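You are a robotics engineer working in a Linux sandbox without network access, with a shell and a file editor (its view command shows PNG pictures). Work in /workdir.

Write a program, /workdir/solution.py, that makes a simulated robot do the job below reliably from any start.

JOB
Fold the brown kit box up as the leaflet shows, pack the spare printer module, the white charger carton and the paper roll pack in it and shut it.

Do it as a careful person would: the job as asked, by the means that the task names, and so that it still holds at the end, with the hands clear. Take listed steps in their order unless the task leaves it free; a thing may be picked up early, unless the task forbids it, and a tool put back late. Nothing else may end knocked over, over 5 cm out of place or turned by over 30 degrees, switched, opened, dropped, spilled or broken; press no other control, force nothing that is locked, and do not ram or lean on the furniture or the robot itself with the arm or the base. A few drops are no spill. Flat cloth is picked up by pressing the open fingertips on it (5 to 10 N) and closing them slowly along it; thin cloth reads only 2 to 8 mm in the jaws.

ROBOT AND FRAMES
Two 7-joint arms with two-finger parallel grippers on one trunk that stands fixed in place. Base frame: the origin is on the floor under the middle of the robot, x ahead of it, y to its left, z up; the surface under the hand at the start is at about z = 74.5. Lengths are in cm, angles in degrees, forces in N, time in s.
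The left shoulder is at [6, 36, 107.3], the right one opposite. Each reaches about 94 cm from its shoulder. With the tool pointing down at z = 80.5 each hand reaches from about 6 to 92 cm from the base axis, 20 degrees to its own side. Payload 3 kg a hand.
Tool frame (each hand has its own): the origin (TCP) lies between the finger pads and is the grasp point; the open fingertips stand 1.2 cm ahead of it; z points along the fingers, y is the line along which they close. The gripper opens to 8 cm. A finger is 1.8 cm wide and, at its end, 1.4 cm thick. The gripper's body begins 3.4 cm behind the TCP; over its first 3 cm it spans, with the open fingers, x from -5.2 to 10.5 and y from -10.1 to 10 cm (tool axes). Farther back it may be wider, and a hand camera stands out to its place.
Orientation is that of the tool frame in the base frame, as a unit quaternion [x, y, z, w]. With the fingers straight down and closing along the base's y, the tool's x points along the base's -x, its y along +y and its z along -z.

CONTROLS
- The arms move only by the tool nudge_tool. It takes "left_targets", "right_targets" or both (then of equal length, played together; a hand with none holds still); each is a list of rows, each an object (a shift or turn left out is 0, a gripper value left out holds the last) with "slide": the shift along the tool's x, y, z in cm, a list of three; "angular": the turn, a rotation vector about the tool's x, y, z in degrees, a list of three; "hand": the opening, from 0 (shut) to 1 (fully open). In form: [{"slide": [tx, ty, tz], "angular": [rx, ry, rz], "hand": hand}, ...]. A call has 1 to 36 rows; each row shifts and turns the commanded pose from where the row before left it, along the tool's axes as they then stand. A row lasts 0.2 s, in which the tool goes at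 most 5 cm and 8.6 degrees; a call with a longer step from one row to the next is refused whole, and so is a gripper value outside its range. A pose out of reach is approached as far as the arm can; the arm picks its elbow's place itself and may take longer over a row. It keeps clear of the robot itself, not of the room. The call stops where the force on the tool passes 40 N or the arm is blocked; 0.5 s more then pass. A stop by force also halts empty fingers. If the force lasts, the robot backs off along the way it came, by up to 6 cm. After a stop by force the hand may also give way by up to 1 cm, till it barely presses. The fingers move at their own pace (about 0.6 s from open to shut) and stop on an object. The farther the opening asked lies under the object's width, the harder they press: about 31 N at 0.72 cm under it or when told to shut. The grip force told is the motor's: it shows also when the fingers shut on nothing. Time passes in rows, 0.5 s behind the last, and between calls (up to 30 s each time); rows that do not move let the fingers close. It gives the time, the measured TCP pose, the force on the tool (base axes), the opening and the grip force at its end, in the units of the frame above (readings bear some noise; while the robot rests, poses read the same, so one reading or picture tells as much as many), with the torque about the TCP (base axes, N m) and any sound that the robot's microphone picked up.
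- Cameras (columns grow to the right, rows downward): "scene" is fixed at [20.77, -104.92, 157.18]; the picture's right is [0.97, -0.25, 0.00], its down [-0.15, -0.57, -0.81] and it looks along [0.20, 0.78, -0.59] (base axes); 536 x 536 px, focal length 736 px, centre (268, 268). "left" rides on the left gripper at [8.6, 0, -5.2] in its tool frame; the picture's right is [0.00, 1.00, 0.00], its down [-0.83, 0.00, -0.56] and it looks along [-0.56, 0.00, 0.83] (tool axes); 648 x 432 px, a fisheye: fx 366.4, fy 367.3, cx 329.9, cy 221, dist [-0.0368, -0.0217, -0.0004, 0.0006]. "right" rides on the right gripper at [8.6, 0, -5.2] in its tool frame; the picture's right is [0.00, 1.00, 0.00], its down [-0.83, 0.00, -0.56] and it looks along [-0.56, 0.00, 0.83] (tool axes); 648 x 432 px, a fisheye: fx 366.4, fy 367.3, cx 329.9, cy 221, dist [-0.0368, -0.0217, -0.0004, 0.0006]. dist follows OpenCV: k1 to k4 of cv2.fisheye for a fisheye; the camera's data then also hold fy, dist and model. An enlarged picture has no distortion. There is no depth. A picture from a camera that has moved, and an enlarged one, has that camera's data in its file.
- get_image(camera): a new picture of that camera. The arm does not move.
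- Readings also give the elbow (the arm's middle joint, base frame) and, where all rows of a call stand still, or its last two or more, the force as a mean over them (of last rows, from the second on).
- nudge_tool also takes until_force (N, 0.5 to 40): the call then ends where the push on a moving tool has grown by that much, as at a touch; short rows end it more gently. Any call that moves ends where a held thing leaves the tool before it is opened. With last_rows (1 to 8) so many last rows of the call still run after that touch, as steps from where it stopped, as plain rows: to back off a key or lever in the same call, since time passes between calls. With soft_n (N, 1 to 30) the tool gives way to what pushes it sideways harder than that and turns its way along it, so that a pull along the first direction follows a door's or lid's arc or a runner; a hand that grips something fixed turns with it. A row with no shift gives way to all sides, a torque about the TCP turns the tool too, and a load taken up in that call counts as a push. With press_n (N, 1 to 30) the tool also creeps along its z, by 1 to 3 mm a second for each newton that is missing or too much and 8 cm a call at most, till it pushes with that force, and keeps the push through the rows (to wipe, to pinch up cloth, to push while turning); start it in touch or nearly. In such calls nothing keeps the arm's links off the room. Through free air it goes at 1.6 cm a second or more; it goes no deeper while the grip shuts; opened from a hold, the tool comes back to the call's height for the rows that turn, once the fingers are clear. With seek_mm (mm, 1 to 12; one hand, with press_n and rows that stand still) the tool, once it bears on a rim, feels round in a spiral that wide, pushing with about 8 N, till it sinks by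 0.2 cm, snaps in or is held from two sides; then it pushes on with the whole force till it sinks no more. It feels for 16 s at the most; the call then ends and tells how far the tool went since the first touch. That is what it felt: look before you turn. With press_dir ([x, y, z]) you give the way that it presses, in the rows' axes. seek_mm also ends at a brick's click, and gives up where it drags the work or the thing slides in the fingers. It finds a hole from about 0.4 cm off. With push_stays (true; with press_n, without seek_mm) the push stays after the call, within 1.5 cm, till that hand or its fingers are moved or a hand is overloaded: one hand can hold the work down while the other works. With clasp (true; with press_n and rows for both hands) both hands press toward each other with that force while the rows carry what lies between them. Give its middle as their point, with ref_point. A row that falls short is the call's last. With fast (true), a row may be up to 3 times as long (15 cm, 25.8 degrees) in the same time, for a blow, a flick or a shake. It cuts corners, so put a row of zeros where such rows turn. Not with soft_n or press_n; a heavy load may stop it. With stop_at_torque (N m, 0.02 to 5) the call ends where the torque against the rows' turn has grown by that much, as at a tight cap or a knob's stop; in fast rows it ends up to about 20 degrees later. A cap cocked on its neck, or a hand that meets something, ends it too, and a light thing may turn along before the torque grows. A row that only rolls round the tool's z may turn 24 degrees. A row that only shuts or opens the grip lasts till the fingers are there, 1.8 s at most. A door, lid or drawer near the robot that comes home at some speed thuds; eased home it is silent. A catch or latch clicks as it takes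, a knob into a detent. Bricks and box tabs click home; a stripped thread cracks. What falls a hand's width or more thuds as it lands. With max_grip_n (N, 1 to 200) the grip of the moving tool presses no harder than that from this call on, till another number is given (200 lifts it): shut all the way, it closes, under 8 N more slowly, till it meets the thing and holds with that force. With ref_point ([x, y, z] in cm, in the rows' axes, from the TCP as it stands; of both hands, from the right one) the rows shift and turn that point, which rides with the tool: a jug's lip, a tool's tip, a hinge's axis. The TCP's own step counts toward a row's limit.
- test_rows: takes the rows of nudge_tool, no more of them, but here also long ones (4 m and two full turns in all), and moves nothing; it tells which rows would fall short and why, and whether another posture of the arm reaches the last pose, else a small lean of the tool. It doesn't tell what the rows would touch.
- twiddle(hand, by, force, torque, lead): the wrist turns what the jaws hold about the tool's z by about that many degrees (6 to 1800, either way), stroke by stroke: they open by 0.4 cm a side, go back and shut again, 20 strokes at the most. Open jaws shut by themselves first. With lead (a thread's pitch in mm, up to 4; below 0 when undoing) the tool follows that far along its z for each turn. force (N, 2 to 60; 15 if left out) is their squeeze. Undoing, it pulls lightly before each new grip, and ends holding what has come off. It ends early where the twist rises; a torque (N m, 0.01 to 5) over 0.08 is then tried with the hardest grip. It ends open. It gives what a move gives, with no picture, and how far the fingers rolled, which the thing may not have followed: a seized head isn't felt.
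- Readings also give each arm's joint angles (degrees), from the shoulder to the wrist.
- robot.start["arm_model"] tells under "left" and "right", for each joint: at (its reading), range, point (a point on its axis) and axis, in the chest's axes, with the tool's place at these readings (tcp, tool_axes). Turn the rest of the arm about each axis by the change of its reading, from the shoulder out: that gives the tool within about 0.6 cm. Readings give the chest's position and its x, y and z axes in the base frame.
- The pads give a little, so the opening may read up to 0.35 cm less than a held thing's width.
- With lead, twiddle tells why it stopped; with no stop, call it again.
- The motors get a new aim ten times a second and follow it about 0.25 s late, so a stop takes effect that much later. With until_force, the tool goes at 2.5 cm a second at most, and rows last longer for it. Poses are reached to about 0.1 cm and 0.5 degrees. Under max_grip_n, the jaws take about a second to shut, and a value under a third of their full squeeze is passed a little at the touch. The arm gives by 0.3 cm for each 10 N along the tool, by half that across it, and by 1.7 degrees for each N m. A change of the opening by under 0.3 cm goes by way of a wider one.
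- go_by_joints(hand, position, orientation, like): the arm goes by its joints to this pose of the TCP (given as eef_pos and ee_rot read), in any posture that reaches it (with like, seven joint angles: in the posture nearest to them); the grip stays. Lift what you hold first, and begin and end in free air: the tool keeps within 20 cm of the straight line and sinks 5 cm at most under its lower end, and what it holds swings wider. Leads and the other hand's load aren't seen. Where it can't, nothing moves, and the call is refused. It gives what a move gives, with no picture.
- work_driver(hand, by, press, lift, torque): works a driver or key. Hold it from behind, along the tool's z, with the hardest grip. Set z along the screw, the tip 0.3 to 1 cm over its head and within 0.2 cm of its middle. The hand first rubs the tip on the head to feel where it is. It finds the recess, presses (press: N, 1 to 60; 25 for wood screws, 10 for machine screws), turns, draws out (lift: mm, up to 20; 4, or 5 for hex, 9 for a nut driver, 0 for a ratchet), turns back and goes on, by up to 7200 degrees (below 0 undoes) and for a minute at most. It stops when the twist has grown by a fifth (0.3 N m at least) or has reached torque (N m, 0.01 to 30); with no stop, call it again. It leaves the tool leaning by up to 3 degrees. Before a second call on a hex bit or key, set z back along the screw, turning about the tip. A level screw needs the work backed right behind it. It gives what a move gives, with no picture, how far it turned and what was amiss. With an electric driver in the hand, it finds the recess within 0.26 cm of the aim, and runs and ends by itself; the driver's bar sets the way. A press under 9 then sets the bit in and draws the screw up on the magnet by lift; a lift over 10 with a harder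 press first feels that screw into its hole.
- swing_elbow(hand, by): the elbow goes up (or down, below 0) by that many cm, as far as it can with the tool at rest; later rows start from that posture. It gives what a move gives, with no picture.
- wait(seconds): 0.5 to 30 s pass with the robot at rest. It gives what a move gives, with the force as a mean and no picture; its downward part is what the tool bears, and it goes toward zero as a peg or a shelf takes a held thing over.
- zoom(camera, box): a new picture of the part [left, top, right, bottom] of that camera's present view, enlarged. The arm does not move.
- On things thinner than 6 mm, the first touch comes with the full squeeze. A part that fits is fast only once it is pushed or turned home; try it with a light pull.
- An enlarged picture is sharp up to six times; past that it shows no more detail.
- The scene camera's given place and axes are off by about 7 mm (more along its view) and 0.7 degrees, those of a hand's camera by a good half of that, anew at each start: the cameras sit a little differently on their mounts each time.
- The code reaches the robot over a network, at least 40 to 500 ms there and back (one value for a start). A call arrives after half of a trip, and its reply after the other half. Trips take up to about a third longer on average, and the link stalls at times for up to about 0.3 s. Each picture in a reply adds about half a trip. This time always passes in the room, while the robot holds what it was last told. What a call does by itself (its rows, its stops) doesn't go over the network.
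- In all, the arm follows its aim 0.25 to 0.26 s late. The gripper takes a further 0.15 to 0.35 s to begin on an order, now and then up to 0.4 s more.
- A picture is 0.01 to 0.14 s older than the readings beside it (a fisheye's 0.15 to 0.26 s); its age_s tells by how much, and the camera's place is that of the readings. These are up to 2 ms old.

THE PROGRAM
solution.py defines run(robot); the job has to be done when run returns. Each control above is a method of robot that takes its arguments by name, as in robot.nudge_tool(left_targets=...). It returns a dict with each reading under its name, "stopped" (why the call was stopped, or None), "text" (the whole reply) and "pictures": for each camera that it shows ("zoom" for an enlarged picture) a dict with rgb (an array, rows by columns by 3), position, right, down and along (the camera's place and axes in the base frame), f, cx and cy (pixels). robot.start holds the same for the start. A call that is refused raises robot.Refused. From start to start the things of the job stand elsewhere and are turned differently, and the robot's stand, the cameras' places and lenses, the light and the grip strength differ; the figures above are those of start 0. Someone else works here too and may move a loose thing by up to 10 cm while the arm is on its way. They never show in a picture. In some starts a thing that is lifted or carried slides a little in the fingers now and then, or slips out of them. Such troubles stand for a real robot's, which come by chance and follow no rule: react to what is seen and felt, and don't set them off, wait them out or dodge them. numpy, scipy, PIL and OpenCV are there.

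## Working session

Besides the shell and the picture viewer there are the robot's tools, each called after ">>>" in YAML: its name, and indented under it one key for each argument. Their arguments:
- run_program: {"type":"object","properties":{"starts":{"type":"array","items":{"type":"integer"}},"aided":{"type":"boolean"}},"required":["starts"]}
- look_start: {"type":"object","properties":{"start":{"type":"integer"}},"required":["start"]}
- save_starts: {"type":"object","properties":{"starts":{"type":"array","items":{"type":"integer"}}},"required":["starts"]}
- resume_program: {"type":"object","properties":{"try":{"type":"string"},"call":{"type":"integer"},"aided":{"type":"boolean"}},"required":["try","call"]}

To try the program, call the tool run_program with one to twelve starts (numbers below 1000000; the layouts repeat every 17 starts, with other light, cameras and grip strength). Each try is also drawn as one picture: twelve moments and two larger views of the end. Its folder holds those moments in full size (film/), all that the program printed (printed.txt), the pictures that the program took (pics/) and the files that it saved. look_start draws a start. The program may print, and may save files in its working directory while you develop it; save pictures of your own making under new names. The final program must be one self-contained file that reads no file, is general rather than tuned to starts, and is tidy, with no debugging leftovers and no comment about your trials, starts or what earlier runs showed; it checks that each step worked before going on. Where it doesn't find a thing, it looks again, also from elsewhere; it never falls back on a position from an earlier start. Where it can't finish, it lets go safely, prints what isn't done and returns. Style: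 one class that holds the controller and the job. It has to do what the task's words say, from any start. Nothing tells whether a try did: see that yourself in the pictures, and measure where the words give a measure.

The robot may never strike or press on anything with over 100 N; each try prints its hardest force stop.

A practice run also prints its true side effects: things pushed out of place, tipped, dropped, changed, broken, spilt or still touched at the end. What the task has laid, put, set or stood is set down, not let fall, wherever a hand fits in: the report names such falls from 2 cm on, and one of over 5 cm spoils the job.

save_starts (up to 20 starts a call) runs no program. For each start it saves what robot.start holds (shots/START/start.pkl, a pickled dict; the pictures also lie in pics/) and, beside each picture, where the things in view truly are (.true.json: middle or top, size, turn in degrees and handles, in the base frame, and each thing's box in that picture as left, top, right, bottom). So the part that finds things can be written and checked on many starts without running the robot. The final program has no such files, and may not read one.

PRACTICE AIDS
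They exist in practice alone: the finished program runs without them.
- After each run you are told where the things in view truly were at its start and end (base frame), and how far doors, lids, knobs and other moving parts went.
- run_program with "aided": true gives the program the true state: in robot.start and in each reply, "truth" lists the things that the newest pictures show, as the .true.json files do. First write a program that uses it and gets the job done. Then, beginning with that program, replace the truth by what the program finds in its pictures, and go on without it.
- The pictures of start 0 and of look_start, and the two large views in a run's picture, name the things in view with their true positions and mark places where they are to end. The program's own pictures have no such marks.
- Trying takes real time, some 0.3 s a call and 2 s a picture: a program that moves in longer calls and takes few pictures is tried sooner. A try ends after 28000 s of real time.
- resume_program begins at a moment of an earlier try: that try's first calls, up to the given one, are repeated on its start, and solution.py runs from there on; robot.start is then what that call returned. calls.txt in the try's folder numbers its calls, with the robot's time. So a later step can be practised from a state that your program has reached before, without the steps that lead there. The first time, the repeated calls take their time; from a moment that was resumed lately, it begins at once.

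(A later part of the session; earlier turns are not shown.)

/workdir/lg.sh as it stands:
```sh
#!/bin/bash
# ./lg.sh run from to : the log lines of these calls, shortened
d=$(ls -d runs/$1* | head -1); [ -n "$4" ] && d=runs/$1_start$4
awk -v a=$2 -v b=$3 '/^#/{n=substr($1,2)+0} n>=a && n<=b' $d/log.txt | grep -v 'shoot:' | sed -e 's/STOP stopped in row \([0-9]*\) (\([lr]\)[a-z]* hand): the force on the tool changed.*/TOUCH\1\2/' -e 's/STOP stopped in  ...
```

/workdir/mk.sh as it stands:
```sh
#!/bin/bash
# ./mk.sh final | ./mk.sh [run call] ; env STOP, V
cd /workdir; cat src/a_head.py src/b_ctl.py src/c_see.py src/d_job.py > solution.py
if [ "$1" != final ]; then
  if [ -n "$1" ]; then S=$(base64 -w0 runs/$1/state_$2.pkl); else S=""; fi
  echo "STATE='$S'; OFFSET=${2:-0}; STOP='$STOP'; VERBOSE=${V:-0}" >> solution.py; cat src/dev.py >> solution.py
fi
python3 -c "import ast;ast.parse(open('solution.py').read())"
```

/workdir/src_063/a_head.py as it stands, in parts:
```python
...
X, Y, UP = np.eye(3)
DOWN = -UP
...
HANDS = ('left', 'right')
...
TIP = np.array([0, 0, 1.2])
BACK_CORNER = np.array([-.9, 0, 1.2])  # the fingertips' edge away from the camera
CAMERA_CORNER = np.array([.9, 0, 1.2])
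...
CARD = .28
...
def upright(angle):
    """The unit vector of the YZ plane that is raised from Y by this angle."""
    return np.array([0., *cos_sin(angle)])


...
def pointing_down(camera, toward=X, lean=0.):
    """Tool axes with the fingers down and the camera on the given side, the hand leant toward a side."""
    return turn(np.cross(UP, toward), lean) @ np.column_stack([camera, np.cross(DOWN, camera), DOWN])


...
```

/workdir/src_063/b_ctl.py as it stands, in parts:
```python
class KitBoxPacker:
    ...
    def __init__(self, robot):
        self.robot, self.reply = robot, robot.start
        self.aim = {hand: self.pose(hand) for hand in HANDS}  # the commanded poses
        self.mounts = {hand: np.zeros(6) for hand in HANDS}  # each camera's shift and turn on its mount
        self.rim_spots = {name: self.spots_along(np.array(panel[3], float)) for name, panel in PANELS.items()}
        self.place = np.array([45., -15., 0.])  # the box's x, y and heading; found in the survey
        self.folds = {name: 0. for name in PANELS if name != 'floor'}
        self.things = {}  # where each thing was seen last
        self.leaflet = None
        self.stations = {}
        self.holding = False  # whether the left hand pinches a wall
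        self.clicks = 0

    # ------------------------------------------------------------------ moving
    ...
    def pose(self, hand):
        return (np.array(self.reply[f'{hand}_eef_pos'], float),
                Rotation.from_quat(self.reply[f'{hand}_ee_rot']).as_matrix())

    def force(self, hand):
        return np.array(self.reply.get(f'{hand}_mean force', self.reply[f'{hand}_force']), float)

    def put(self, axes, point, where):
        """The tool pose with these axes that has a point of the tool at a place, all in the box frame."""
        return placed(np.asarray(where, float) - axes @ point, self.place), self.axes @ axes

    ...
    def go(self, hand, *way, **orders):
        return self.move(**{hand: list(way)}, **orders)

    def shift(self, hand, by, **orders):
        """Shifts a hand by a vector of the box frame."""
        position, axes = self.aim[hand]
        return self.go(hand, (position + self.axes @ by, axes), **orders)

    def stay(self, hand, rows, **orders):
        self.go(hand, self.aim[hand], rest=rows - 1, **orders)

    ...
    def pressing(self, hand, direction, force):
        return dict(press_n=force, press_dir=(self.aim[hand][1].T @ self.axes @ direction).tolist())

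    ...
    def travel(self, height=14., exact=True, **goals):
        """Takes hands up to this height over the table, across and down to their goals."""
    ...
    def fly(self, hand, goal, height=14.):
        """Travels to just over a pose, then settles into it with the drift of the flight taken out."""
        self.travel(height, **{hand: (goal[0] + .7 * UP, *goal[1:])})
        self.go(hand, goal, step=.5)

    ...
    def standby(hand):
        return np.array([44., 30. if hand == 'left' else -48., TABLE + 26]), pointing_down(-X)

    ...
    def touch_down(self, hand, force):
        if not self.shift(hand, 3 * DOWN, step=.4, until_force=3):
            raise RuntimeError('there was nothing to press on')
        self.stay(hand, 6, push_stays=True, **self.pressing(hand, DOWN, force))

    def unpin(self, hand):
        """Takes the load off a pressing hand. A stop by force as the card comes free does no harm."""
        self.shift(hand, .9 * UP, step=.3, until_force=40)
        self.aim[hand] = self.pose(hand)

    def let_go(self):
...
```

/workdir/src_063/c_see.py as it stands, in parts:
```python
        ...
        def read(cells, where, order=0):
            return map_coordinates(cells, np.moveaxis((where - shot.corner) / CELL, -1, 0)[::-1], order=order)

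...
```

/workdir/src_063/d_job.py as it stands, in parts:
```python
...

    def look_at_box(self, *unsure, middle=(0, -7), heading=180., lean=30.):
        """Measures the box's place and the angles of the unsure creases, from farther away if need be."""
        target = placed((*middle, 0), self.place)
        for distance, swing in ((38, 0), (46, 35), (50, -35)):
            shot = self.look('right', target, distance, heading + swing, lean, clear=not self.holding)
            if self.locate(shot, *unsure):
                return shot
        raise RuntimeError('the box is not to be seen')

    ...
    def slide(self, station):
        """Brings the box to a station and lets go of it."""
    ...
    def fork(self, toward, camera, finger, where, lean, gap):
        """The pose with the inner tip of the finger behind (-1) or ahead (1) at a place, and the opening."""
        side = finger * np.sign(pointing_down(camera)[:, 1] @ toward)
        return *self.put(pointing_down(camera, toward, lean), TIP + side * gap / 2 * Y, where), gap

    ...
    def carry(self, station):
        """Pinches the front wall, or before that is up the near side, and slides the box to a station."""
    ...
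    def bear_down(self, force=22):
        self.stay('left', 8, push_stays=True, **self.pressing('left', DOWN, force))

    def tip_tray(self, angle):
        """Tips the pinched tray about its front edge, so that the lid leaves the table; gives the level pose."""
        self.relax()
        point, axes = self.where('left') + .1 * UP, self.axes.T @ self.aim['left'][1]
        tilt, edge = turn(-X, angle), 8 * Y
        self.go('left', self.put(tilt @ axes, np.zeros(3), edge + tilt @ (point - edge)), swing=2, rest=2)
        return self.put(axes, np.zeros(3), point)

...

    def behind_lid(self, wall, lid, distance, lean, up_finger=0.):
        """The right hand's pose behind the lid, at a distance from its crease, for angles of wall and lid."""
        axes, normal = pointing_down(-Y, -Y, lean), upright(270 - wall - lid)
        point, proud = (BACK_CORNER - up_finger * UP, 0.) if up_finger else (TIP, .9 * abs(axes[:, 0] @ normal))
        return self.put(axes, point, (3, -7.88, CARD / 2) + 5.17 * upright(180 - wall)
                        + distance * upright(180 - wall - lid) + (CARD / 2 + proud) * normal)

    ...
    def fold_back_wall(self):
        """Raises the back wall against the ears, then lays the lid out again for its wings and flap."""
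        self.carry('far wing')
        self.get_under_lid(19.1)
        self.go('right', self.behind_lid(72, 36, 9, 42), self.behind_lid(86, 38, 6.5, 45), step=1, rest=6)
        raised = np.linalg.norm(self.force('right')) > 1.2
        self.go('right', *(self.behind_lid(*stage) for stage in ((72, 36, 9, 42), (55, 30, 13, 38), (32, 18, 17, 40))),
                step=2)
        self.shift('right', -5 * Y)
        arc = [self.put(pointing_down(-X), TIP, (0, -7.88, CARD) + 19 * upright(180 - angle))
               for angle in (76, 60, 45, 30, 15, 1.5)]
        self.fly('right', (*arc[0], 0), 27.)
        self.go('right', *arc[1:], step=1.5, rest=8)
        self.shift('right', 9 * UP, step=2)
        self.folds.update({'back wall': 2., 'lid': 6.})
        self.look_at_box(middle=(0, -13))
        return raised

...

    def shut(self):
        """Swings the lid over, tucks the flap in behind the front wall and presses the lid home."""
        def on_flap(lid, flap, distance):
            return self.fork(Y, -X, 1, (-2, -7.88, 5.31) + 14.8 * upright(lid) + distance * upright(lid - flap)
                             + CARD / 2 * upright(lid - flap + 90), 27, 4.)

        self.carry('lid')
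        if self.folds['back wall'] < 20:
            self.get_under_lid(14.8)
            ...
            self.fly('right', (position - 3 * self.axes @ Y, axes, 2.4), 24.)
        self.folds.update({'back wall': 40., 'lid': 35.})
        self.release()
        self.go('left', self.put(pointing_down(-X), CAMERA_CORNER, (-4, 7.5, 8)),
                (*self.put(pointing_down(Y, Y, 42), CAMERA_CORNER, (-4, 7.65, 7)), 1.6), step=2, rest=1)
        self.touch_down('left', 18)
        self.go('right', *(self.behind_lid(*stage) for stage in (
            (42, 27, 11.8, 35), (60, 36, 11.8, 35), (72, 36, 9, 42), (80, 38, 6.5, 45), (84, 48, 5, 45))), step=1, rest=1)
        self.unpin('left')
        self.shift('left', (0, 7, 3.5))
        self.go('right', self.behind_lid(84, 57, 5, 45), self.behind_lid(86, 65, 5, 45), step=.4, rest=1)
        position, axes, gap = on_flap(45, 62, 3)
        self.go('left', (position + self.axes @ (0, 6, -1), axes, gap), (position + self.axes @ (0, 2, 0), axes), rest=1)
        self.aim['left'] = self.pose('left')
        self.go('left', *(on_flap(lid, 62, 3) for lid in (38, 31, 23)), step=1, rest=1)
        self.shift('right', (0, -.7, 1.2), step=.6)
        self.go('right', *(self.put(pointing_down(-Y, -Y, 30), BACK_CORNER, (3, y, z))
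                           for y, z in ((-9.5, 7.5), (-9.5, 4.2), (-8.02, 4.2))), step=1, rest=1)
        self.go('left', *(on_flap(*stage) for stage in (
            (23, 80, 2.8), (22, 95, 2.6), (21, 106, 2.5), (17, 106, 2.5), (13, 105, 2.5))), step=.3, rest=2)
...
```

```bash
cd /workdir; W=230 ./lg.sh 063 212 240; echo ....; W=230 ./lg.sh 063 332 362
```

```text
 locate True [42.18 -15.82 -8.26] share 0.99 fw=92 ns=91 nbe=84 nfe=90 fs=90 fbe=84 ffe=89
 #212 the far back ear [0.08 0.08 -0.26] 84 | fw=90 iw=99 lbe=84 lfe=90 ls=90 rbe=87 rfe=90 rs=90 wt=81
== fold the back wall at 212
#213 482 relax:1016<carry:1033 l[-4.96 7.51 3.04] F[1.5 -1.7 6.3] o0.91 box[-0.2 -0.1 0.2] 0 fw=90 iw=99 lbe=84 lfe=90 ls=90 rbe=87 rfe=90 rs=90 wt=81
#214 483 relax:1016<carry:1033 l[-5.09 7.55 3.03] F[0.8 -0.1 3.9] o0.91 box[-0.3 -0. 0.2] 0 fw=90 iw=99 lbe=84 lfe=90 ls=90 rbe=87 rfe=90 rs=90 wt=81
#215 485 carry:1037<fold_back_wall:1074 l[-5.07 7.49 3.04] F[0.1 -1. 4.1] o0.91 box[-0.3 -0.1 0.2] 0 fw=90 iw=99 lbe=84 lfe=90 ls=90 rbe=87 rfe=90 rs=90 wt=81
#216 487 look:615<look_at_box:623 r[2.09 -12.86 29.11] F[0. 0.7 -0.1] o8.02 box[-0.3 -0.1 0.2] 0 fw=90 iw=99 lbe=84 lfe=90 ls=90 rbe=87 rfe=90 rs=90 wt=81
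 locate True [42.82 -7.95 -5.56] share 1.00 fw=91 ns=91 nbe=84 nfe=90 fs=90 fbe=83 ffe=89
#218 489 relax:1016<carry:1039 l[-4.98 7.43 3.04] F[-0.2 0. 0.9] o0.91 box[-0.1 -0.2 0.2] 1 fw=90 iw=99 lbe=84 lfe=90 ls=90 rbe=87 rfe=90 rs=90 wt=81
#219 491 tip_tray:1049<get_under_lid:1063 l[-4.85 7.99 3.26] F[-0. 0. -0.5] o0.91 box[0.1 0.1 1.5] 1 bw=-2 fw=90 iw=99 lbe=84 lfe=90 ls=90 rbe=87 rfe=90 rs=90 wt=81
#220 496 get_under_lid:1065<fold_back_wall:1075 r[2.87 -35.87 4.47] F[1. 0.3 -0.6] o2.45 box[0.1 0.2 1.5] 1 bw=-2 fw=90 iw=99 lbe=84 lfe=90 ls=90 l=-1 rbe=87 rfe=90 rs=90 wt=81
#221 497 get_under_lid:1065<fold_back_wall:1075 r[3.01 -36.08 3.72] F[0. -0.4 0.4] o2.45 box[0.1 0.1 1.5] 1 bw=-2 fw=90 iw=99 lbe=84 lfe=90 ls=90 l=-1 rbe=87 rfe=90 rs=90 wt=81
#222 498 get_under_lid:1066<fold_back_wall:1075 r[3.1 -31.51 3.7] F[-0.3 -0.1 -0.5] o2.45 box[0.1 0.2 1.5] 1 bw=-2 fw=90 iw=99 lbe=84 lfe=90 ls=90 rbe=87 rfe=90 rs=90 wt=81
#223 500 get_under_lid:1067<fold_back_wall:1075 l[-4.95 7.57 3.19] F[0.5 1. -0.1] o0.91 box[-0. 0. 0.4] 1 bw=-2 fw=90 iw=99 lbe=84 lfe=90 ls=90 l=6 lf=1 rbe=87 rfe=90 rs=90 wt=81
#224 502 bear_down:1042<get_under_lid:1068 l[-4.9 7.51 3.] F[-5.3 5.2 19.9] o0.91 box[-0. -0.1 0.2] 1 bw=-2 fw=90 iw=99 lbe=84 lfe=90 ls=90 l=6 lf=1 rbe=87 rfe=90 rs=90 wt=81
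#225 508 get_under_lid:1069<fold_back_wall:1075 r[2.92 -9.6 21.71] F[0.2 -0.2 0.4] o2.44 box[0.1 -0. 0.3] 1 bw=-2 fw=90 iw=99 lbe=84 lfe=90 ls=90 l=13 lf=2 rbe=89 rfe=90 rs=90 wt=82
#226 512 fold_back_wall:1076<attempt:1225 r[3.07 -6.16 12.21] F[-3.2 -8.8 14.7] o2.48 box[0.1 -0. 0.1] 1 bw=66 fw=90 iw=98 lbe=88 lfe=90 ls=90 l=61 lf=1 rbe=89 rfe=90 rs=90 wt=82
#227 515 fold_back_wall:1078<attempt:1225 r[2.99 -24.77 16.21] F[-0.2 -1.2 0.6] o2.45 box[0.1 -0. 0.1] 1 bw=66 fw=90 iw=98 lbe=88 lfe=90 ls=90 l=28 lf=1 rbe=87 rfe=90 rs=90 wt=82
#228 516 fold_back_wall:1080<attempt:1225 r[2.92 -29.76 16.28] F[0.6 0.8 -0.4] o2.45 box[0.1 -0. 0.1] 1 bw=66 fw=90 iw=98 lbe=88 lfe=90 ls=90 l=28 lf=1 rbe=87 rfe=90 rs=90 wt=82
#229 521 fold_back_wall:1083<attempt:1225 r[0.01 -12.61 20.59] F[-0. -0.6 -0.5] o0.01 box[0.1 -0. 0.2] 1 bw=66 fw=90 iw=98 lbe=88 lfe=90 ls=90 l=28 lf=1 rbe=87 rfe=90 rs=90 wt=82
#230 522 fold_back_wall:1083<attempt:1225 r[-0.04 -12.46 19.91] F[0.1 0.4 0.3] o0.01 box[0.1 -0. 0.1] 1 bw=66 fw=90 iw=98 lbe=88 lfe=90 ls=90 l=28 lf=1 rbe=87 rfe=90 rs=90 wt=82
#231 528 fold_back_wall:1084<attempt:1225 r[-0.03 -26.73 2.09] F[0.1 0. 0.2] o0.01 box[0.2 -0.1 0.2] 1 bw=66 fw=90 iw=98 lbe=88 lfe=90 ls=90 l=2 lf=1 rbe=87 rfe=90 rs=90 wt=83
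#232 530 fold_back_wall:1085<attempt:1225 r[0.1 -26.72 11.08] F[-0.2 0.2 -0.7] o0.01 box[0.2 -0.1 0.1] 1 bw=66 fw=90 iw=98 lbe=88 lfe=90 ls=90 l=10 lf=1 rbe=87 rfe=90 rs=90 wt=83
#233 532 look:615<look_at_box:623 r[1.89 -12.82 29.19] F[-0.2 -0. 0.7] o7.95 box[0.2 -0.1 0.1] 1 bw=3 fw=90 iw=98 lbe=84 lfe=90 ls=90 l=10 lf=1 rbe=87 rfe=90 rs=90 wt=83
#234 534 untwist:304<look:616 
 locate True [43.05 -7.94 -4.82] share 1.00 fw=91 bw=7 l=5 ns=91 nbe=84 nfe=90 fs=90 fbe=82 ffe=89
 #235 the back wall [0.05 0.16 0.18] 7 5 | bw=3 fw=90 iw=98 lbe=84 lfe=90 ls=90 l=10 lf=1 rbe=87 rfe=90 rs=90 wt=83
== fold the far wing at 235
#236 536 relax:1016<carry:1033 l[-5. 7.53 2.82] F[1.7 -1.8 7.4] o0.91 box[-0.2 -0.1 0.2] -0 bw=4 fw=90 iw=98 lbe=84 lfe=90 ls=90 l=10 lf=1 rbe=87 rfe=90 rs=90 wt=83
#237 537 relax:1016<carry:1033 l[-5.1 7.57 2.85] F[0.6 0.2 3.8] o0.91 box[-0.3 -0.1 0.2] -0 bw=4 fw=90 iw=98 lbe=84 lfe=90 ls=90 l=10 lf=1 rbe=87 rfe=90 rs=90 wt=83
#238 538 relax:1016<tip_tray:1046 l[-5.13 7.56 2.9] F[-0. -0. 0.2] o0.91 box[-0.4 0. 0.2] -0 bw=4 fw=90 iw=98 lbe=84 lfe=90 ls=90 l=10 lf=1 rbe=87 rfe=90 rs=90 wt=83
#239 540 tip_tray:1049<pinch_over:1096 l[-5.08 7.95 3.04] F[-0.1 -0.1 -0.] o0.91 box[-0.4 0.1 1.2] -0 bw=4 fw=90 iw=98 lbe=84 lfe=90 ls=90 l=10 lf=1 rbe=87 rfe=90 rs=90 wt=83
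#240 544 pinch_over:1097<fold_wing:1114 r[12.07 -21.21 11.59] F[-0.7 1.1 -0.6] o7.95 box[-0.4 0. 1.2] -0 bw=4 fw=90 iw=98 lbe=84 lfe=90 ls=90 l=10 lf=1 rbe=87 rfe=90 rs=90 wt=83
....
 locate True [48.23 -1.15 -1.86] share 1.00 fw=90 bw=-3 l=12 f=58 ns=91 nw=90 nbe=82 nfe=90 fs=91 fw=91 fbe=83 ffe=89
 find paper roll pack [53.25 -0.17 179.77] true [([53.5, -0.2, 76.3], -92.0, 0)]
 #332 the paper roll pack [-0.17 0.15 0.14] | fw=90 iw=96 lbe=84 lfe=90 llw=91 ls=90 l=9 lf=56 rbe=87 rfe=90 rlw=90 rs=90 wt=83
== shut the lid at 332
#333 745 carry:1028<shut:1166 r[-2.71 -46.88 25.94] F[0. 0. 0.] o7.95 box[0.2 -0.1 0.1] -0 fw=90 iw=96 lbe=84 lfe=90 llw=91 ls=90 l=9 lf=56 rbe=87 rfe=90 rlw=90 rs=90 wt=83
#334 748 carry:1029<shut:1166 l[-5.05 7.59 3.85] F[-0.5 -0.5 -0.1] o3.57 box[0.2 -0.1 0.1] -0 fw=90 iw=96 lbe=84 lfe=90 llw=91 ls=90 l=9 lf=56 rbe=87 rfe=90 rlw=90 rs=90 wt=83
#335 749 carry:1029<shut:1166 l[-5.04 7.52 3.2] F[0.1 -0.7 0.] o3.57 box[0.2 -0.1 0.1] -0 fw=90 iw=96 lbe=84 lfe=90 llw=91 ls=90 l=9 lf=56 rbe=87 rfe=90 rlw=90 rs=90 wt=83
#336 752 grip:263<carry:1031 l[-5.06 7.51 3.21] F[-0.3 0.2 0.3] o0.92 box[0.2 -0. 0.2] -0 fw=90 iw=97 lbe=84 lfe=90 llw=91 ls=90 l=9 lf=56 rbe=87 rfe=90 rlw=90 rs=90 wt=84
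#337 753 carry:1037<shut:1166 l[-5.11 7.52 3.22] F[0.5 0.5 0.6] o0.92 box[0.2 -0.1 0.2] 1 fw=90 iw=97 lbe=84 lfe=90 llw=91 ls=90 l=9 lf=56 rbe=87 rfe=90 rlw=90 rs=90 wt=84
#338 756 look:615<look_at_box:623 r[1.92 -12.66 29.08] F[0.1 1.1 -0.1] o7.95 box[0.2 0. 0.2] 0 fw=90 iw=97 lbe=84 lfe=90 llw=91 ls=90 l=9 lf=56 rbe=87 rfe=90 rlw=90 rs=90 wt=84
 locate False [48. -2. -5.] share 0.45 fw=90 bw=-3 l=12 f=58 ns=91 nw=90 nbe=82 nfe=90 fs=91 fw=91 fbe=83 ffe=89
#340 760 look:615<look_at_box:623 r[1.26 -12.15 37.22] F[0. -0.1 0.] o7.95 box[0.2 -0.1 0.2] 0 fw=90 iw=97 lbe=84 lfe=90 llw=91 ls=90 l=9 lf=56 rbe=87 rfe=90 rlw=90 rs=90 wt=84
 locate True [48.19 -1.99 -4.69] share 1.00 fw=91 bw=-2 l=14 f=55 ns=91 nw=90 nbe=82 nfe=90 fs=90 fw=91 fbe=82 ffe=89
#342 762 tip_tray:1049<get_under_lid:1063 l[-5.23 8.02 3.36] F[-0.1 0.1 -2.2] o0.92 box[0. 0.1 1.4] -0 bw=-8 fw=90 iw=97 lbe=84 lfe=90 llw=91 ls=90 l=9 lf=56 rbe=87 rfe=90 rlw=90 rs=90 wt=83
#343 766 get_under_lid:1065<shut:1168 r[2.87 -31.7 3.36] F[0. -0.3 -0.5] o2.44 box[0. 0.1 1.4] -0 bw=-8 fw=90 iw=97 lbe=84 lfe=90 llw=91 ls=90 l=11 lf=55 rbe=87 rfe=90 rlw=90 rs=90 wt=83
#344 767 get_under_lid:1065<shut:1168 r[2.99 -31.87 2.71] F[0.6 0.3 -0.1] o2.44 box[0. -0. 1.4] -0 bw=-8 fw=90 iw=97 lbe=84 lfe=90 llw=91 ls=90 l=11 lf=55 rbe=87 rfe=90 rlw=90 rs=90 wt=83
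#345 769 get_under_lid:1066<shut:1168 r[3.04 -27.36 2.61] F[0.5 0.2 -0.7] o2.44 box[0. 0.1 1.4] -0 bw=-8 fw=90 iw=97 lbe=84 lfe=90 llw=91 ls=90 l=13 lf=59 rbe=87 rfe=90 rlw=90 rs=90 wt=83
#346 771 get_under_lid:1067<shut:1168 l[-5.25 7.48 3.4] F[0.4 0.4 -1.5] o0.92 box[0. -0. 0.3] 1 bw=-8 fw=90 iw=97 lbe=84 lfe=90 llw=91 ls=90 l=16 lf=57 rbe=87 rfe=90 rlw=90 rs=90 wt=83
#347 773 bear_down:1042<get_under_lid:1068 l[-5.22 7.51 3.2] F[-5.2 4.4 19.5] o0.92 box[0. -0. 0.1] 1 bw=-8 fw=90 iw=97 lbe=84 lfe=90 llw=91 ls=90 l=16 lf=57 rbe=87 rfe=90 rlw=90 rs=90 wt=84
#348 778 get_under_lid:1069<shut:1168 r[2.95 -10.25 17.43] F[-0.6 -1.5 -1.1] o2.44 box[0. -0.1 0.2] 1 bw=59 fw=90 iw=97 lbe=84 lfe=90 llw=91 ls=90 l=39 lf=-40 rbe=87 rfe=90 rlw=90 rs=90 wt=84
#349 780 shut:1169<attempt:1225 r[2.98 -23.08 9.95] F[-0.3 0.3 -0.3] o2.44 box[0.1 -0.1 0.1] 1 bw=59 fw=90 iw=97 lbe=84 lfe=90 llw=91 ls=90 l=24 lf=-2 rbe=87 rfe=90 rlw=90 rs=90 wt=84
#350 782 relax:1016<release:1020 l[-5.22 7.51 3.15] F[0.1 0.2 6.1] o0.92 box[0. -0.1 0.1] 1 bw=59 fw=90 iw=97 lbe=84 lfe=90 llw=91 ls=90 l=24 lf=-1 rbe=87 rfe=90 rlw=90 rs=90 wt=84
#351 783 relax:1016<release:1020 l[-5.32 7.61 3.16] F[0.7 0.3 4.] o0.92 box[-0.1 -0. 0.2] -0 bw=59 fw=90 iw=97 lbe=84 lfe=90 llw=91 ls=90 l=23 lf=-1 rbe=87 rfe=90 rlw=90 rs=90 wt=84
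#352 786 grip:263<release:1021 l[-5.33 7.63 3.17] F[0. -0. 0.2] o3.22 box[-0.1 0.1 0.1] 1 bw=59 fw=90 iw=96 lbe=84 lfe=90 llw=91 ls=90 l=23 lf=-1 rbe=87 rfe=90 rlw=90 rs=90 wt=83
#353 790 shut:1175<attempt:1225 l[-3.93 7.8 8.41] F[-0.2 -0.5 -0.9] o1.62 box[-0.1 0.1 0.1] 1 bw=22 fw=90 iw=96 lbe=84 lfe=90 llw=91 ls=90 l=24 lf=-1 rbe=87 rfe=90 rlw=90 rs=90 wt=83
#354 792 touch_down:320<shut:1177 l[-3.94 7.75 6.96] F[0.2 0.9 1.] o1.62 box[-0.1 0.1 0.1] 1 bw=22 fw=90 iw=96 lbe=84 lfe=90 llw=91 ls=90 l=23 lf=-1 rbe=87 rfe=90 rlw=89 rs=90 wt=83 TOUCH6l
#355 793 touch_down:322<shut:1177 l[-3.94 7.75 6.92] F[-2.3 0.6 16.4] o1.61 box[-0.1 0.1 0.1] 1 bw=22 fw=90 iw=96 lbe=84 lfe=90 llw=91 ls=90 l=23 lf=-1 rbe=87 rfe=90 rlw=89 rs=90 wt=83
#356 799 shut:1178<attempt:1225 r[3.28 -7.35 13.31] F[0.5 -0.1 1.] o2.44 box[0. 0.1 0.1] 1 bw=57 fw=90 iw=96 lbe=88 lfe=90 llw=91 ls=90 l=63 lf=-7 rbe=87 rfe=90 rlw=89 rs=90 wt=84 FORCESTOP25r
#357 800 unpin:326<let_go:335 l[-3.88 7.84 7.77] F[0. -0.2 -0.5] o1.62 box[0. 0.1 0.1] 1 bw=57 fw=90 iw=96 lbe=88 lfe=90 llw=91 ls=90 l=63 lf=-7 rbe=87 rfe=90 rlw=89 rs=90 wt=84
#358 805 let_go:336<recover:1236 l[-6.78 31.54 25.88] F[-0.3 0.2 -0.1] o1.62 r[-0.78 -46.27 26.18] F[0.1 0.2 0.2] o2.44 box[0. 0.1 0.1] 1 bw=57 fw=90 iw=96 lbe=88 lfe=90 llw=91 ls=90 l=25 lf=-1 rbe=87 rfe=90 rlw=90 rs=90 wt=84
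#359 809 look:615<look_at_box:623 l[-6.69 31.5 26.03] F[0.3 -0.1 0.1] o1.62 r[2.23 -6.71 29.] F[0. 0.8 -0.1] o8.0 box[0. 0.1 0.1] 1 bw=6 fw=90 iw=96 lbe=84 lfe=90 llw=91 ls=90 l=25 lf=-1 rbe=87 rfe=90 rlw=90 rs=90 wt=84
#360 814 untwist:304<look:616 
 locate True [48.27 -1.91 -4.49] share 0.86 fw=90 bw=1 l=29 f=56 ns=90 nw=89 nbe=81 nfe=90 fs=91 fw=87 fbe=87 ffe=89
#362 819 carry:1028<shut:1166 r[-0.76 -46.14 26.23] F[-0.3 -0.7 0.] o8.0 box[-0.1 0. 0.1] 0 bw=6 fw=90 iw=96 lbe=84 lfe=90 llw=91 ls=90 l=25 lf=-1 rbe=87 rfe=90 rlw=90 rs=90 wt=84
```

```bash
cd /workdir; ls runs | tail -20; ls runs/055*/; cat runs/055*/printed.txt | cut -c1-250 | head -60; grep -n "def shut" -A70 steps_ok_055.py | head -150
```

```text
048_start0
049_start0
050_start0
051_start0
052_start0
053_start0
054_start0
055_start0
056_start10
056_start11
056_start12
056_start2
056_start3
057_start12
058_start12
059_start12
060_start12
061_start12
062_start12
063_start12
calls.txt
film
film.png
pics
printed.txt
solution.py
texts.txt
#3 531 pinch l[-4.98  7.51  3.33] F[-0.1  0.1  0. ] box[-0.1 -0.1  0.1] 177 t0 lf=62 
#4 533 tip l[-4.93  7.96  3.33] F[-0.5 -0.1 -1. ] box[-0.1 -0.   1.1] 177 t7 lf=62 
#7 539 under r[  3.38 -27.03   2.56] F[ 1.3 -2.8  1.5] box[-0.1  0.1  0.9] 177 t5 l=14 lf=106 
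#8 541 tip l[-4.91  7.55  3.32] F[-1.1  3.9  0.2] box[-0.1 -0.   0.1] 177 t0 l=16 lf=93 
#9 543 bear l[-4.89  7.54  3.25] F[-6.3  7.3 19.8] box[-0.1 -0.   0.1] 177 t0 l=17 lf=93 
#10 546 arc r[  3.38 -20.56  12.94] F[-1.2 -0.3 -0.6] box[0.  0.  0.1] 177 t0 bw=32 l=23 lf=62 
#11 549 arc r[  3.33 -10.02  17.46] F[-0.7 -0.4  0.1] box[0.  0.  0.1] 177 t0 l=34 lf=62 
#12 552 rest r[  3.05 -22.87  10.  ] F[-0.2 -0.5  0.8] box[0.  0.  0.1] 177 t0 bw=28 l=14 lf=62 
#13 553 tip l[-4.81  7.52  3.12] F[ 0.4  4.6 10.6] box[ 0.  -0.1  0.1] 177 t0 bw=28 l=14 lf=62 
#17 563 block l[-3.83  7.57  6.92] F[-2.   0.5 15.6] r[  3.07 -22.85  10.03] F[-0.  -0.3 -0.2] box[ 0.  -0.1  0.1] 177 t0 bw=28 l=14 lf=62 
#18 569 (80, 38, 6.5, 45) l[-3.84  7.58  6.9 ] F[-0.2 -1.8 16.5] r[ 3.1  -6.65 11.91] F[-0.4 -2.2  1.6] box[ 0.  -0.1  0.1] 177 t0 bw=82 l=38 lf=62 
#19 570 45 l[-3.84  7.58  6.9 ] F[-0.4 -1.1 19.2] r[ 3.03 -5.78  9.94] F[ 0.  -0.1  2.9] box[ 0.  -0.1  0.1] 177 t0 bw=90 l=40 lf=62 
#22 574 left off l[-3.83 14.31 10.83] F[0.4 0.5 0.3] r[ 3.03 -5.79  9.9 ] F[ 0.6 -0.8  2.1] box[ 0.  -0.1  0.1] 177 t0 bw=90 l=40 lf=62 
#23 576 low l[-3.84 14.27 10.82] F[0.4 0.  0.6] r[ 3.08 -4.64  8.95] F[-0.9 -3.2  2.7] box[-0.   0.3  0.1] 177 t0 bw=90 l=57 lf=62 
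#24 579 above l[-1.92  6.12 16.99] F[ 0.1 -0.4  0.6] r[ 3.09 -4.62  8.99] F[ 0.2 -2.2  2.2] box[-0.   0.4  0.1] 177 t0 bw=90 l=56 lf=62 
#25 582 catch l[-1.83  6.95 11.4 ] F[-0.5  0.8  0.4] r[ 3.08 -4.58  8.93] F[ 0.  -0.3 -0.4] box[0.1 0.3 0.1] 177 t0 bw=90 l=66 lf=67 
#27 586 stop l[-1.83  6.97 11.41] F[0.3 0.4 0.8] r[ 3.12 -9.12  4.76] F[ 0.3 -1.2  0.8] box[-0.   0.3  0.1] 177 t0 bw=90 l=64 lf=70 
#28 588 (23, 80, 2.8) l[-1.96  6.27 10.92] F[0.9 0.8 0.7] r[ 3.11 -9.12  4.76] F[ 0.4 -2.2  0.3] box[-0.   0.3  0.1] 177 t0 bw=90 l=65 lf=84 
#29 590 (22, 95, 2.6) l[-1.95  5.47 10.5 ] F[0.1 2.3 1.7] r[ 3.11 -9.14  4.76] F[-0.1 -2.7 -0.5] box[-0.   0.3  0.1] 177 t0 bw=90 l=66 lf=101 
#30 591 (21, 106, 2.5) l[-1.92  5.06 10.21] F[-0.5  1.8  1. ] r[ 3.11 -9.15  4.77] F[ 0.8 -2.6 -0.9] box[-0.   0.3  0.1] 177 t0 bw=90 l=66 lf=109 
#31 592 (17, 106, 2.5) l[-1.9   5.27  9.17] F[-0.1  1.   2. ] r[ 3.11 -9.12  4.77] F[ 0.5 -2.1  1. ] box[-0.   0.3  0.1] 177 t0 bw=90 l=71 lf=110 
#32 594 (13, 105, 2.5) l[-1.92  5.42  8.17] F[-0.2  3.5  2. ] r[ 3.11 -9.18  4.77] F[-0.1 -3.9 -0.3] box[-0.   0.3  0.1] 177 t0 bw=89 l=78 lf=107 
[-2.          3.02931684  7.95187461]
#33 597 rolled l[-1.95  4.96  8.52] F[-2.   1.7  1.6] r[ 3.13 -9.18  4.78] F[ 0.2 -2.7  1. ] box[-0.   0.4  0.1] 177 t0 bw=88 l=83 lf=94 
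#34 599 home l[-1.95  4.88  6.45] F[-0.   0.3  2.8] r[ 3.12 -9.08  4.78] F[ 0.1 -1.7  0.3] box[-0.   0.4  0.1] 178 t0 bw=89 l=94 lf=86 stop
#35 603 up l[-1.88  5.03 10.58] F[ 0.4 -0.4  0. ] r[ 3.13 -9.09  4.78] F[-0.1 -0.4  0.1] box[-0.   0.4  0.1] 178 t0 bw=89 l=94 lf=86 
#36 606 off l[-1.88  5.03 10.58] F[-0.2 -0.2 -0.1] r[  3.01 -12.11   4.76] F[ 0.4 -0.2 -0.2] box[-0.   0.4  0.1] 178 t0 bw=88 l=95 lf=85 
#37 610 away l[-2.49 14.88 20.68] F[0.  0.1 0.1] r[  3.18 -22.1   26.6 ] F[-0.1 -0.1  0.1] box[-0.   0.4  0.1] 178 t0 bw=88 l=95 lf=85 
#37 640 wait l[-2.49 14.88 20.69] F[-0. -0. -0.] r[  3.18 -22.1   26.6 ] F[ 0.  -0.   0.1] box[-0.   0.4  0.1] 178 t0 bw=88 l=95 lf=85 
141:def shut(c):
142-    h='right'; raise_lid(c,14.8)
143-    c.move(right=[on_lid(c,*a) for a in ((42,27,11.8,35),(25,15,11.8,45))],step=2,rest=1); c.log('rest',[h])
144-    tip(c,0); c.move(left=[(*c.cmd['left'],.4)],rest=4)
145-    R=rot(-X,42)@frame(DOWN,Y); E=[.9,0,1.2]
146-    c.move(left=[c.put(c.ori('left'),E,[-4,7.5,8]),(*c.put(R,E,[-4,7.65,7]),.2)],step=2,rest=1); c.hold('left',18); c.log('block')
147-    for w in ([(42,27,11.8,35),(60,36,11.8,35),(72,36,9,42),(80,38,6.5,45)],):
148-        c.move(right=[on_lid(c,*a) for a in w],step=1,rest=1); c.log(str(w[-1]))
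149-    shut2(c)
150-def on_flap(c,al,lf,d,tl=27,g=4.,x=-2.):
151-    e=lambda a:np.array([0,*cs(a)])
152-    return fork(c,Y,-X,np.array([x,-7.88,5.31])+14.8*e(al)+d*e(al-lf)+.14*e(al-lf+90),2,tl,g)
153:def shut2(c):
154-    h='right'
155-    c.move(right=[on_lid(c,84,48,5,45)],step=1,rest=1); c.log('45')
156-    c.unpin('left',.5); c.by('left',[0,7,3]); c.log('left off')
157-    c.move(right=[on_lid(c,84,57,5,45),on_lid(c,86,65,5,45)],step=.4,rest=1); c.log('low')
158-    p=on_flap(c,45,62,3)
159-    c.move(left=[(p[0]+c.B@[0,6,-1],)+p[1:],(p[0]+c.B@[0,2,0],p[1])],rest=1); c.log('above')
160-    c.move(left=[on_flap(c,a,62,3) for a in (38,31,23)],step=1,rest=1); c.log('catch')
161-    R=c.ori(h); E=[-.9,0,1.2]
162-    c.by(h,[0,-.7,1.2],step=.6)
163-    R=rot(X,30)@frame(DOWN,-Y)
164-    c.move(right=[c.put(R,E,[3,-9.5,7.5]),c.put(R,E,[3,-9.5,4.2]),c.put(R,E,[3,-8.02,4.2])],step=1,rest=1); c.log('stop')
165-    for a in ((23,80,2.8),(22,95,2.6),(21,106,2.5),(17,106,2.5),(13,105,2.5)):
166-        c.move(left=[on_flap(c,*a)],step=.4,rest=1); c.log(str(a))
167-    sg=np.sign(c.ori('left')[:,1]@Y); P=c.loc('left',[0,-sg*2,1.2]); print(P)
168-    c.move(left=[fork(c,Y,-X,P,1,10,4),fork(c,Y,-X,P-UP*.8,1,-4,4)],turn=4,rest=1); c.log('rolled')
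169-    c.by('left',[0,0,-3],step=.3,until_force=10); c.log('home')
170-    c.by('left',[0,0,4],step=.3,rest=3); c.log('up')
171-    c.by('right',[0,-3,0],step=.5,rest=3); c.log('off')
172-    c.move(right=[(c.cmd[h][0]+[0,-10,22],c.cmd[h][1])],left=[(c.cmd['left'][0]+[0,10,10],c.cmd['left'][1])],rest=10); c.log('away')
173-    c.r=c.robot.wait(seconds=30); c.log('wait')
174-def pack(c,name,place,shift,depth,turn=0):
175-    h='left'; t=[t for t in c.robot.start['truth']+c.r['truth']+c.seen if t['name']==name][0]
176-    a=t['yaw']+turn; a=(a-90)%180+90; R=frame(DOWN,[*cs(a),0]); H=t['size'][2]; w=t['size'][0 if turn else 1]
177-    p=np.array([*t['centre'][:2],74.5+H-depth+1.2])-R[:,0]*shift
178-    c.fly(z=12,left=(p,R,1.)); c.move(left=[(p,R,0)],rest=5,max_grip_n=20); print(name,c.r['left_opening'],w,c.force(h).round(2))
179-    f0=c.force(h); c.by(h,[0,0,8],rest=8); print('  weight',(c.force(h)-f0).round(2),c.force(h).round(2),c.r['left_opening'])
180-    c.fly(z=11,left=c.put(frame(DOWN,-X),[0,0,1.2],[place[0]+shift,place[1],H-depth+.28+.4]))
181-    c.by(h,[0,0,-.9],step=.15,until_force=3); c.log('set',[h])
182-    c.move(left=[(*c.cmd[h],(w+.5)/8)],rest=4); c.by(h,[0,0,7],step=1.5); c.log('free',[h])
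183-    for t in c.r['truth']:
184-        if t['name']==name: print('  at',(c.B.T@(t['centre']-c.o)).round(2),t['yaw'],t['tilt'])
```

```bash
cd /workdir; python3 - <<'EOF'
import re
p='src/d_job.py'; s=open(p).read()
a=s.index("    def behind_lid("); b=s.index("        arc = [self.put(pointing_down(-X), TIP, (0, -7.88, CARD)")
s=s[:a]+'''    def behind_lid(self, wall, lid, distance, lean=45., up_finger=0.):
        """The right hand's pose behind the lid, at a distance from its crease, for angles of wall and lid."""
        axes, normal = pointing_down(-Y, -Y, lean), upright(270 - wall - lid)
        point, proud = (BACK_CORNER - up_finger * UP, 0.) if up_finger else (TIP, .9 * abs(axes[:, 0] @ normal))
        return self.put(axes, point, (3, -7.88, CARD / 2) + 5.17 * upright(180 - wall)
                        + distance * upright(180 - wall - lid) + (CARD / 2 + proud) * normal)

    def push_lid(self, *stages, **orders):
        self.go('right', *(self.behind_lid(*stage) for stage in stages), **orders)

    def approach_lid(self, stage, height=14.):
        position, axes = self.behind_lid(*stage)
        self.fly('right', (position - 4.5 * self.axes @ Y, axes, 2.4), height)
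        self.go('right', (position, axes), step=1, rest=1)

    def raise_back_wall(self):
        """Slides down behind the half-raised lid to near its crease, from where a push bends the wall's crease."""
        self.push_lid((58, 37, 11), (61, 36, 7), (63, 34, 3), step=1, rest=4)
        self.push_lid((76, 32, 3), (88, 30, 3.3), step=.6, rest=6)

    def fold_back_wall(self):
        """Raises the back wall against the ears, then lays the lid out again for its wings and flap."""
        self.carry('far wing')
        level_pose = self.tip_tray(9)
        self.approach_lid((9, 5, 19.1, 35, 2.6))
        self.go('left', level_pose, swing=2, rest=2)
        self.bear_down()
        self.push_lid(*((wall, .65 * wall, 19.1, 35, 2.6) for wall in (15, 24, 33)),
                      *((wall, .65 * wall, 16.1, 40) for wall in (42, 49, 56)), step=1.5, rest=1)
        self.raise_back_wall()
        raised = np.linalg.norm(self.force('right')) > 1.2
        self.push_lid((72, 30, 4), (66, 30, 9), (55, 28, 13, 40), (32, 16, 17, 40), step=2)
        self.shift('right', -5 * Y)
'''+s[b:]
a=s.index("    def shut(self):"); b=s.index("        self.unpin('left')\n        self.shift('left', (0, 7, 3.5))")
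s=s[:a]+'''    def block_tray(self):
        """Holds the tray by the top of its front wall, with the left hand leant out of the lid's way."""
        if np.any(np.abs(self.place - self.stations['lid']) > (2.5, 2.5, 6)):
            self.slide('lid')
        self.travel(right=self.standby('right'))
        self.fly('left', (*self.put(pointing_down(Y, Y, 42), CAMERA_CORNER, (-4, 7.65, 6.5)), 1.6))
        self.touch_down('left', 18)

    def lift_lid(self):
        """Swings the lid up by the crease of its flap, so that it stays high enough to get behind it."""
        wall = self.folds['back wall']
        self.approach_lid((wall, max(self.folds['lid'], 9 - wall), 14.8, 35, .2))
        stages = [(wall, lid, 14.8, 35, .2) for wall, lid in ((15, 22), (30, 27), (43, 32), (56, 38))]
        self.push_lid(*stages, step=1.5, rest=10)
        self.push_lid(*stages[2::-1], (12, 14, 17, 35, .2), step=2)
        self.shift('right', -3 * Y)
        self.folds.update({'back wall': 24., 'lid': 15.})
        self.look_at_box('back wall', 'lid', middle=(0, -13))

    def shut(self):
        """Swings the lid over, tucks the flap in behind the front wall and presses the lid home."""
        def on_flap(lid, flap, distance):
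            return self.fork(Y, -X, 1, (-2, -7.88, 5.31) + 14.8 * upright(lid) + distance * upright(lid - flap)
                             + CARD / 2 * upright(lid - flap + 90), 27, 4.)

        self.look_at_box(middle=(0, -13))
        self.block_tray()
        if self.folds['back wall'] + self.folds['lid'] < 30:
            self.lift_lid()
        wall, lid = min(self.folds['back wall'] - 6, 42), min(self.folds['lid'], 30)
        self.approach_lid((wall, lid, 12.5), 24.)
        self.folds.update({'back wall': 40., 'lid': 35.})
        self.push_lid((42, 28, 12), step=1.5)
        self.raise_back_wall()
        self.push_lid((86, 41, 4.3), (84, 48, 5), step=.6, rest=1)
'''+s[b:]
s=s.replace("        self.go('right', self.behind_lid(84, 57, 5, 45), self.behind_lid(86, 65, 5, 45), step=.4, rest=1)\n","        self.push_lid((84, 57, 5), (86, 65, 5), step=.4, rest=1)\n")
s=s.replace("clear=not self.holding)","clear=self.is_free('left'))")
s=s.replace("    def look_at_box(self","    def is_free(self, hand):\n        return not self.holding and not self.pinning[hand]\n\n    def look_at_box(self",1)
open(p,'w').write(s)
p='src/b_ctl.py'; s=open(p).read()
s=s.replace("        self.clicks = 0\n","        self.pinning = dict.fromkeys(HANDS, False)  # whether a hand holds the card down\n        self.clicks = 0\n")
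s=s.replace("        self.stay(hand, 6, push_stays=True, **self.pressing(hand, DOWN, force))\n","        self.pinning[hand] = True\n        self.stay(hand, 6, push_stays=True, **self.pressing(hand, DOWN, force))\n")
s=s.replace("        self.shift(hand, .9 * UP, step=.3, until_force=40)\n        self.aim[hand] = self.pose(hand)\n","        self.pinning[hand] = False\n        self.shift(hand, .9 * UP, step=.3, until_force=40)\n        self.aim[hand] = self.pose(hand)\n")
open(p,'w').write(s)
EOF
grep -n "def look(" -A7 src/d_job.py; V=1 ./mk.sh 063_start12 332
```

```text
10:    def look(self, hand, target, distance, heading=180., lean=30., half=40., clear=False):
11-        """Takes a shot of the table around the target; with clear, the other hand makes way."""
12-        goals = {other: self.standby(other) for other in HANDS if clear}
13-        self.travel(exact=False, **{**goals, hand: self.viewpoint(target, distance, heading, lean)})
14-        self.untwist()
15-        return self.shoot(hand, target, half)
16-
17-    def is_free(self, hand):
```

>>> resume_program:
  try: "063_start12"
  call: 332
  aided: true

```text
start 12: the program ran to its end; ended at 971 s after 86 calls; force stops 5, the hardest at 40 N; side effects: none; picture: runs/064_start12/film.png
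truly, at the start (base frame, cm): brown kit box middle [44.4, -19.6, 74.6], turned -159.0 degrees; spare printer module middle [49.7, 20.7, 76.1], turned -163.0 degrees; brown kit box inside top [44.5, -19.8, 74.8], turned -159.0 degrees; white charger carton middle [46.7, 6.9, 75.9], turned 42.0 degrees; paper roll pack middle [33.2, 6.4, 76.0], turned -97.0 degrees; brown kit box left back ear middle [59.6, -24.9, 74.6], turned to 0.0 degrees (shut 90.0, open 0.0); brown kit box back wall middle [48.3, -29.4, 74.6], turned to -0.0 degrees (shut 90.0, open 0.0); brown kit box left lid wing middle [62.4, -34.9, 74.6], turned to 0.0 degrees (shut 90.0, open 0.0); brown kit box left side middle [55.8, -15.2, 74.6], turned to 0.0 degrees (shut 90.0, open 0.0); brown kit box lid middle [51.9, -38.7, 74.6], turned to 0.0 degrees (shut 90.0, open 0.0); leaflet middle [76.0, -12.1, 87.8], turned -71.0 degrees; brown kit box lid flap middle [55.3, -47.5, 74.6], turned to 0.0 degrees (shut 90.0, open 0.0); brown kit box right back ear middle [36.9, -33.8, 74.6], turned to 0.0 degrees (shut 90.0, open 0.0); brown kit box left front ear middle [52.0, -5.4, 74.6], turned to -0.0 degrees (shut 90.0, open 0.0); brown kit box right lid wing middle [41.6, -43.0, 74.6], turned to 0.0 degrees (shut 90.0, open 0.0); brown kit box inner wall middle [38.5, -4.6, 74.6], turned to -0.0 degrees (shut 90.0, open 0.0)
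truly, at the end (base frame, cm): brown kit box middle [48.6, -1.3, 74.6], turned 178.0 degrees; spare printer module middle [44.0, 0.3, 76.4], turned 178.0 degrees; brown kit box inside top [48.6, -1.4, 74.8], turned 178.0 degrees; white charger carton middle [48.2, -5.3, 76.2], turned -2.0 degrees; paper roll pack middle [53.7, -0.2, 76.3], turned -92.0 degrees; brown kit box lid flap middle [47.6, -28.8, 81.8], turned to 55.4 degrees (shut 90.0, open 0.0); brown kit box wall top middle [48.8, 6.3, 79.8], turned to 86.5 degrees (shut 90.0, open 0.0); brown kit box right front ear middle [42.1, 6.6, 77.2], turned to 89.6 degrees (shut 90.0, open 0.0); brown kit box front wall middle [48.8, 6.7, 77.2], turned to 89.4 degrees (shut 90.0, open 0.0); brown kit box inner wall middle [48.8, 6.0, 77.3], turned to 92.7 degrees (shut 90.0, open 0.0); brown kit box right lid wing middle [38.7, -20.6, 79.4], turned to 89.4 degrees (shut 90.0, open 0.0); brown kit box left front ear middle [55.6, 6.1, 77.2], turned to 89.6 degrees (shut 90.0, open 0.0); brown kit box lid middle [47.9, -21.3, 77.4], turned to 14.7 degrees (shut 90.0, open 0.0); long card divider middle [44.8, -75.5, 77.0], turned 0.0 degrees; brown kit box left lid wing middle [57.1, -21.3, 79.4], turned to 90.7 degrees (shut 90.0, open 0.0); brown kit box right side middle [38.9, -0.9, 77.2], turned to 89.7 degrees (shut 90.0, open 0.0)
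truly, parts that move: brown kit box left back ear turns from 90 (shut) to 0 (open) degrees: 0 at the start, -49.6 to 149.9 on the way, 84.3 at the end; brown kit box back wall turns from 90 (shut) to 0 (open) degrees: -0 at the start, -16.7 to 66.4 on the way, 4.1 at the end; brown kit box left lid wing turns from 90 (shut) to 0 (open) degrees: 0 at the start, 0 to 161.8 on the way, 90.7 at the end; brown kit box left side turns from 90 (shut) to 0 (open) degrees: 0 at the start, 0 to 152.4 on the way, 89.3 at the end; brown kit box lid turns from 90 (shut) to 0 (open) degrees: 0 at the start, -0.6 to 60.8 on the way, 14.7 at the end; brown kit box lid flap turns from 90 (shut) to 0 (open) degrees: 0 at the start, 0 to 111.2 on the way, 55.4 at the end; brown kit box right back ear turns from 90 (shut) to 0 (open) degrees: 0 at the start, -51.9 to 154.5 on the way, 87 at the end; brown kit box left front ear turns from 90 (shut) to 0 (open) degrees: -0 at the start, -50.6 to 153.5 on the way, 89.6 at the end
shut the lid: stopped in row 24 (right hand): the force on the tool passed its limit at 40 N (the readings are from after the stop); the commanded pose is now the measured one
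shut the lid: stopped in row 24 (right hand): the force on the tool passed its limit at 40 N (the readings are from after the stop); the commanded pose is now the measured one
shut the lid: stopped in row 24 (right hand): the force on the tool passed its limit at 40 N (the readings are from after the stop); the commanded pose is now the measured one
shut the lid: stopped in row 24 (right hand): the force on the tool passed its limit at 40 N (the readings are from after the stop); the commanded pose is now the measured one
#417 the lid FAILED [ 0.1   0.03 -0.05] -1 21
Not done: shut the lid.
```

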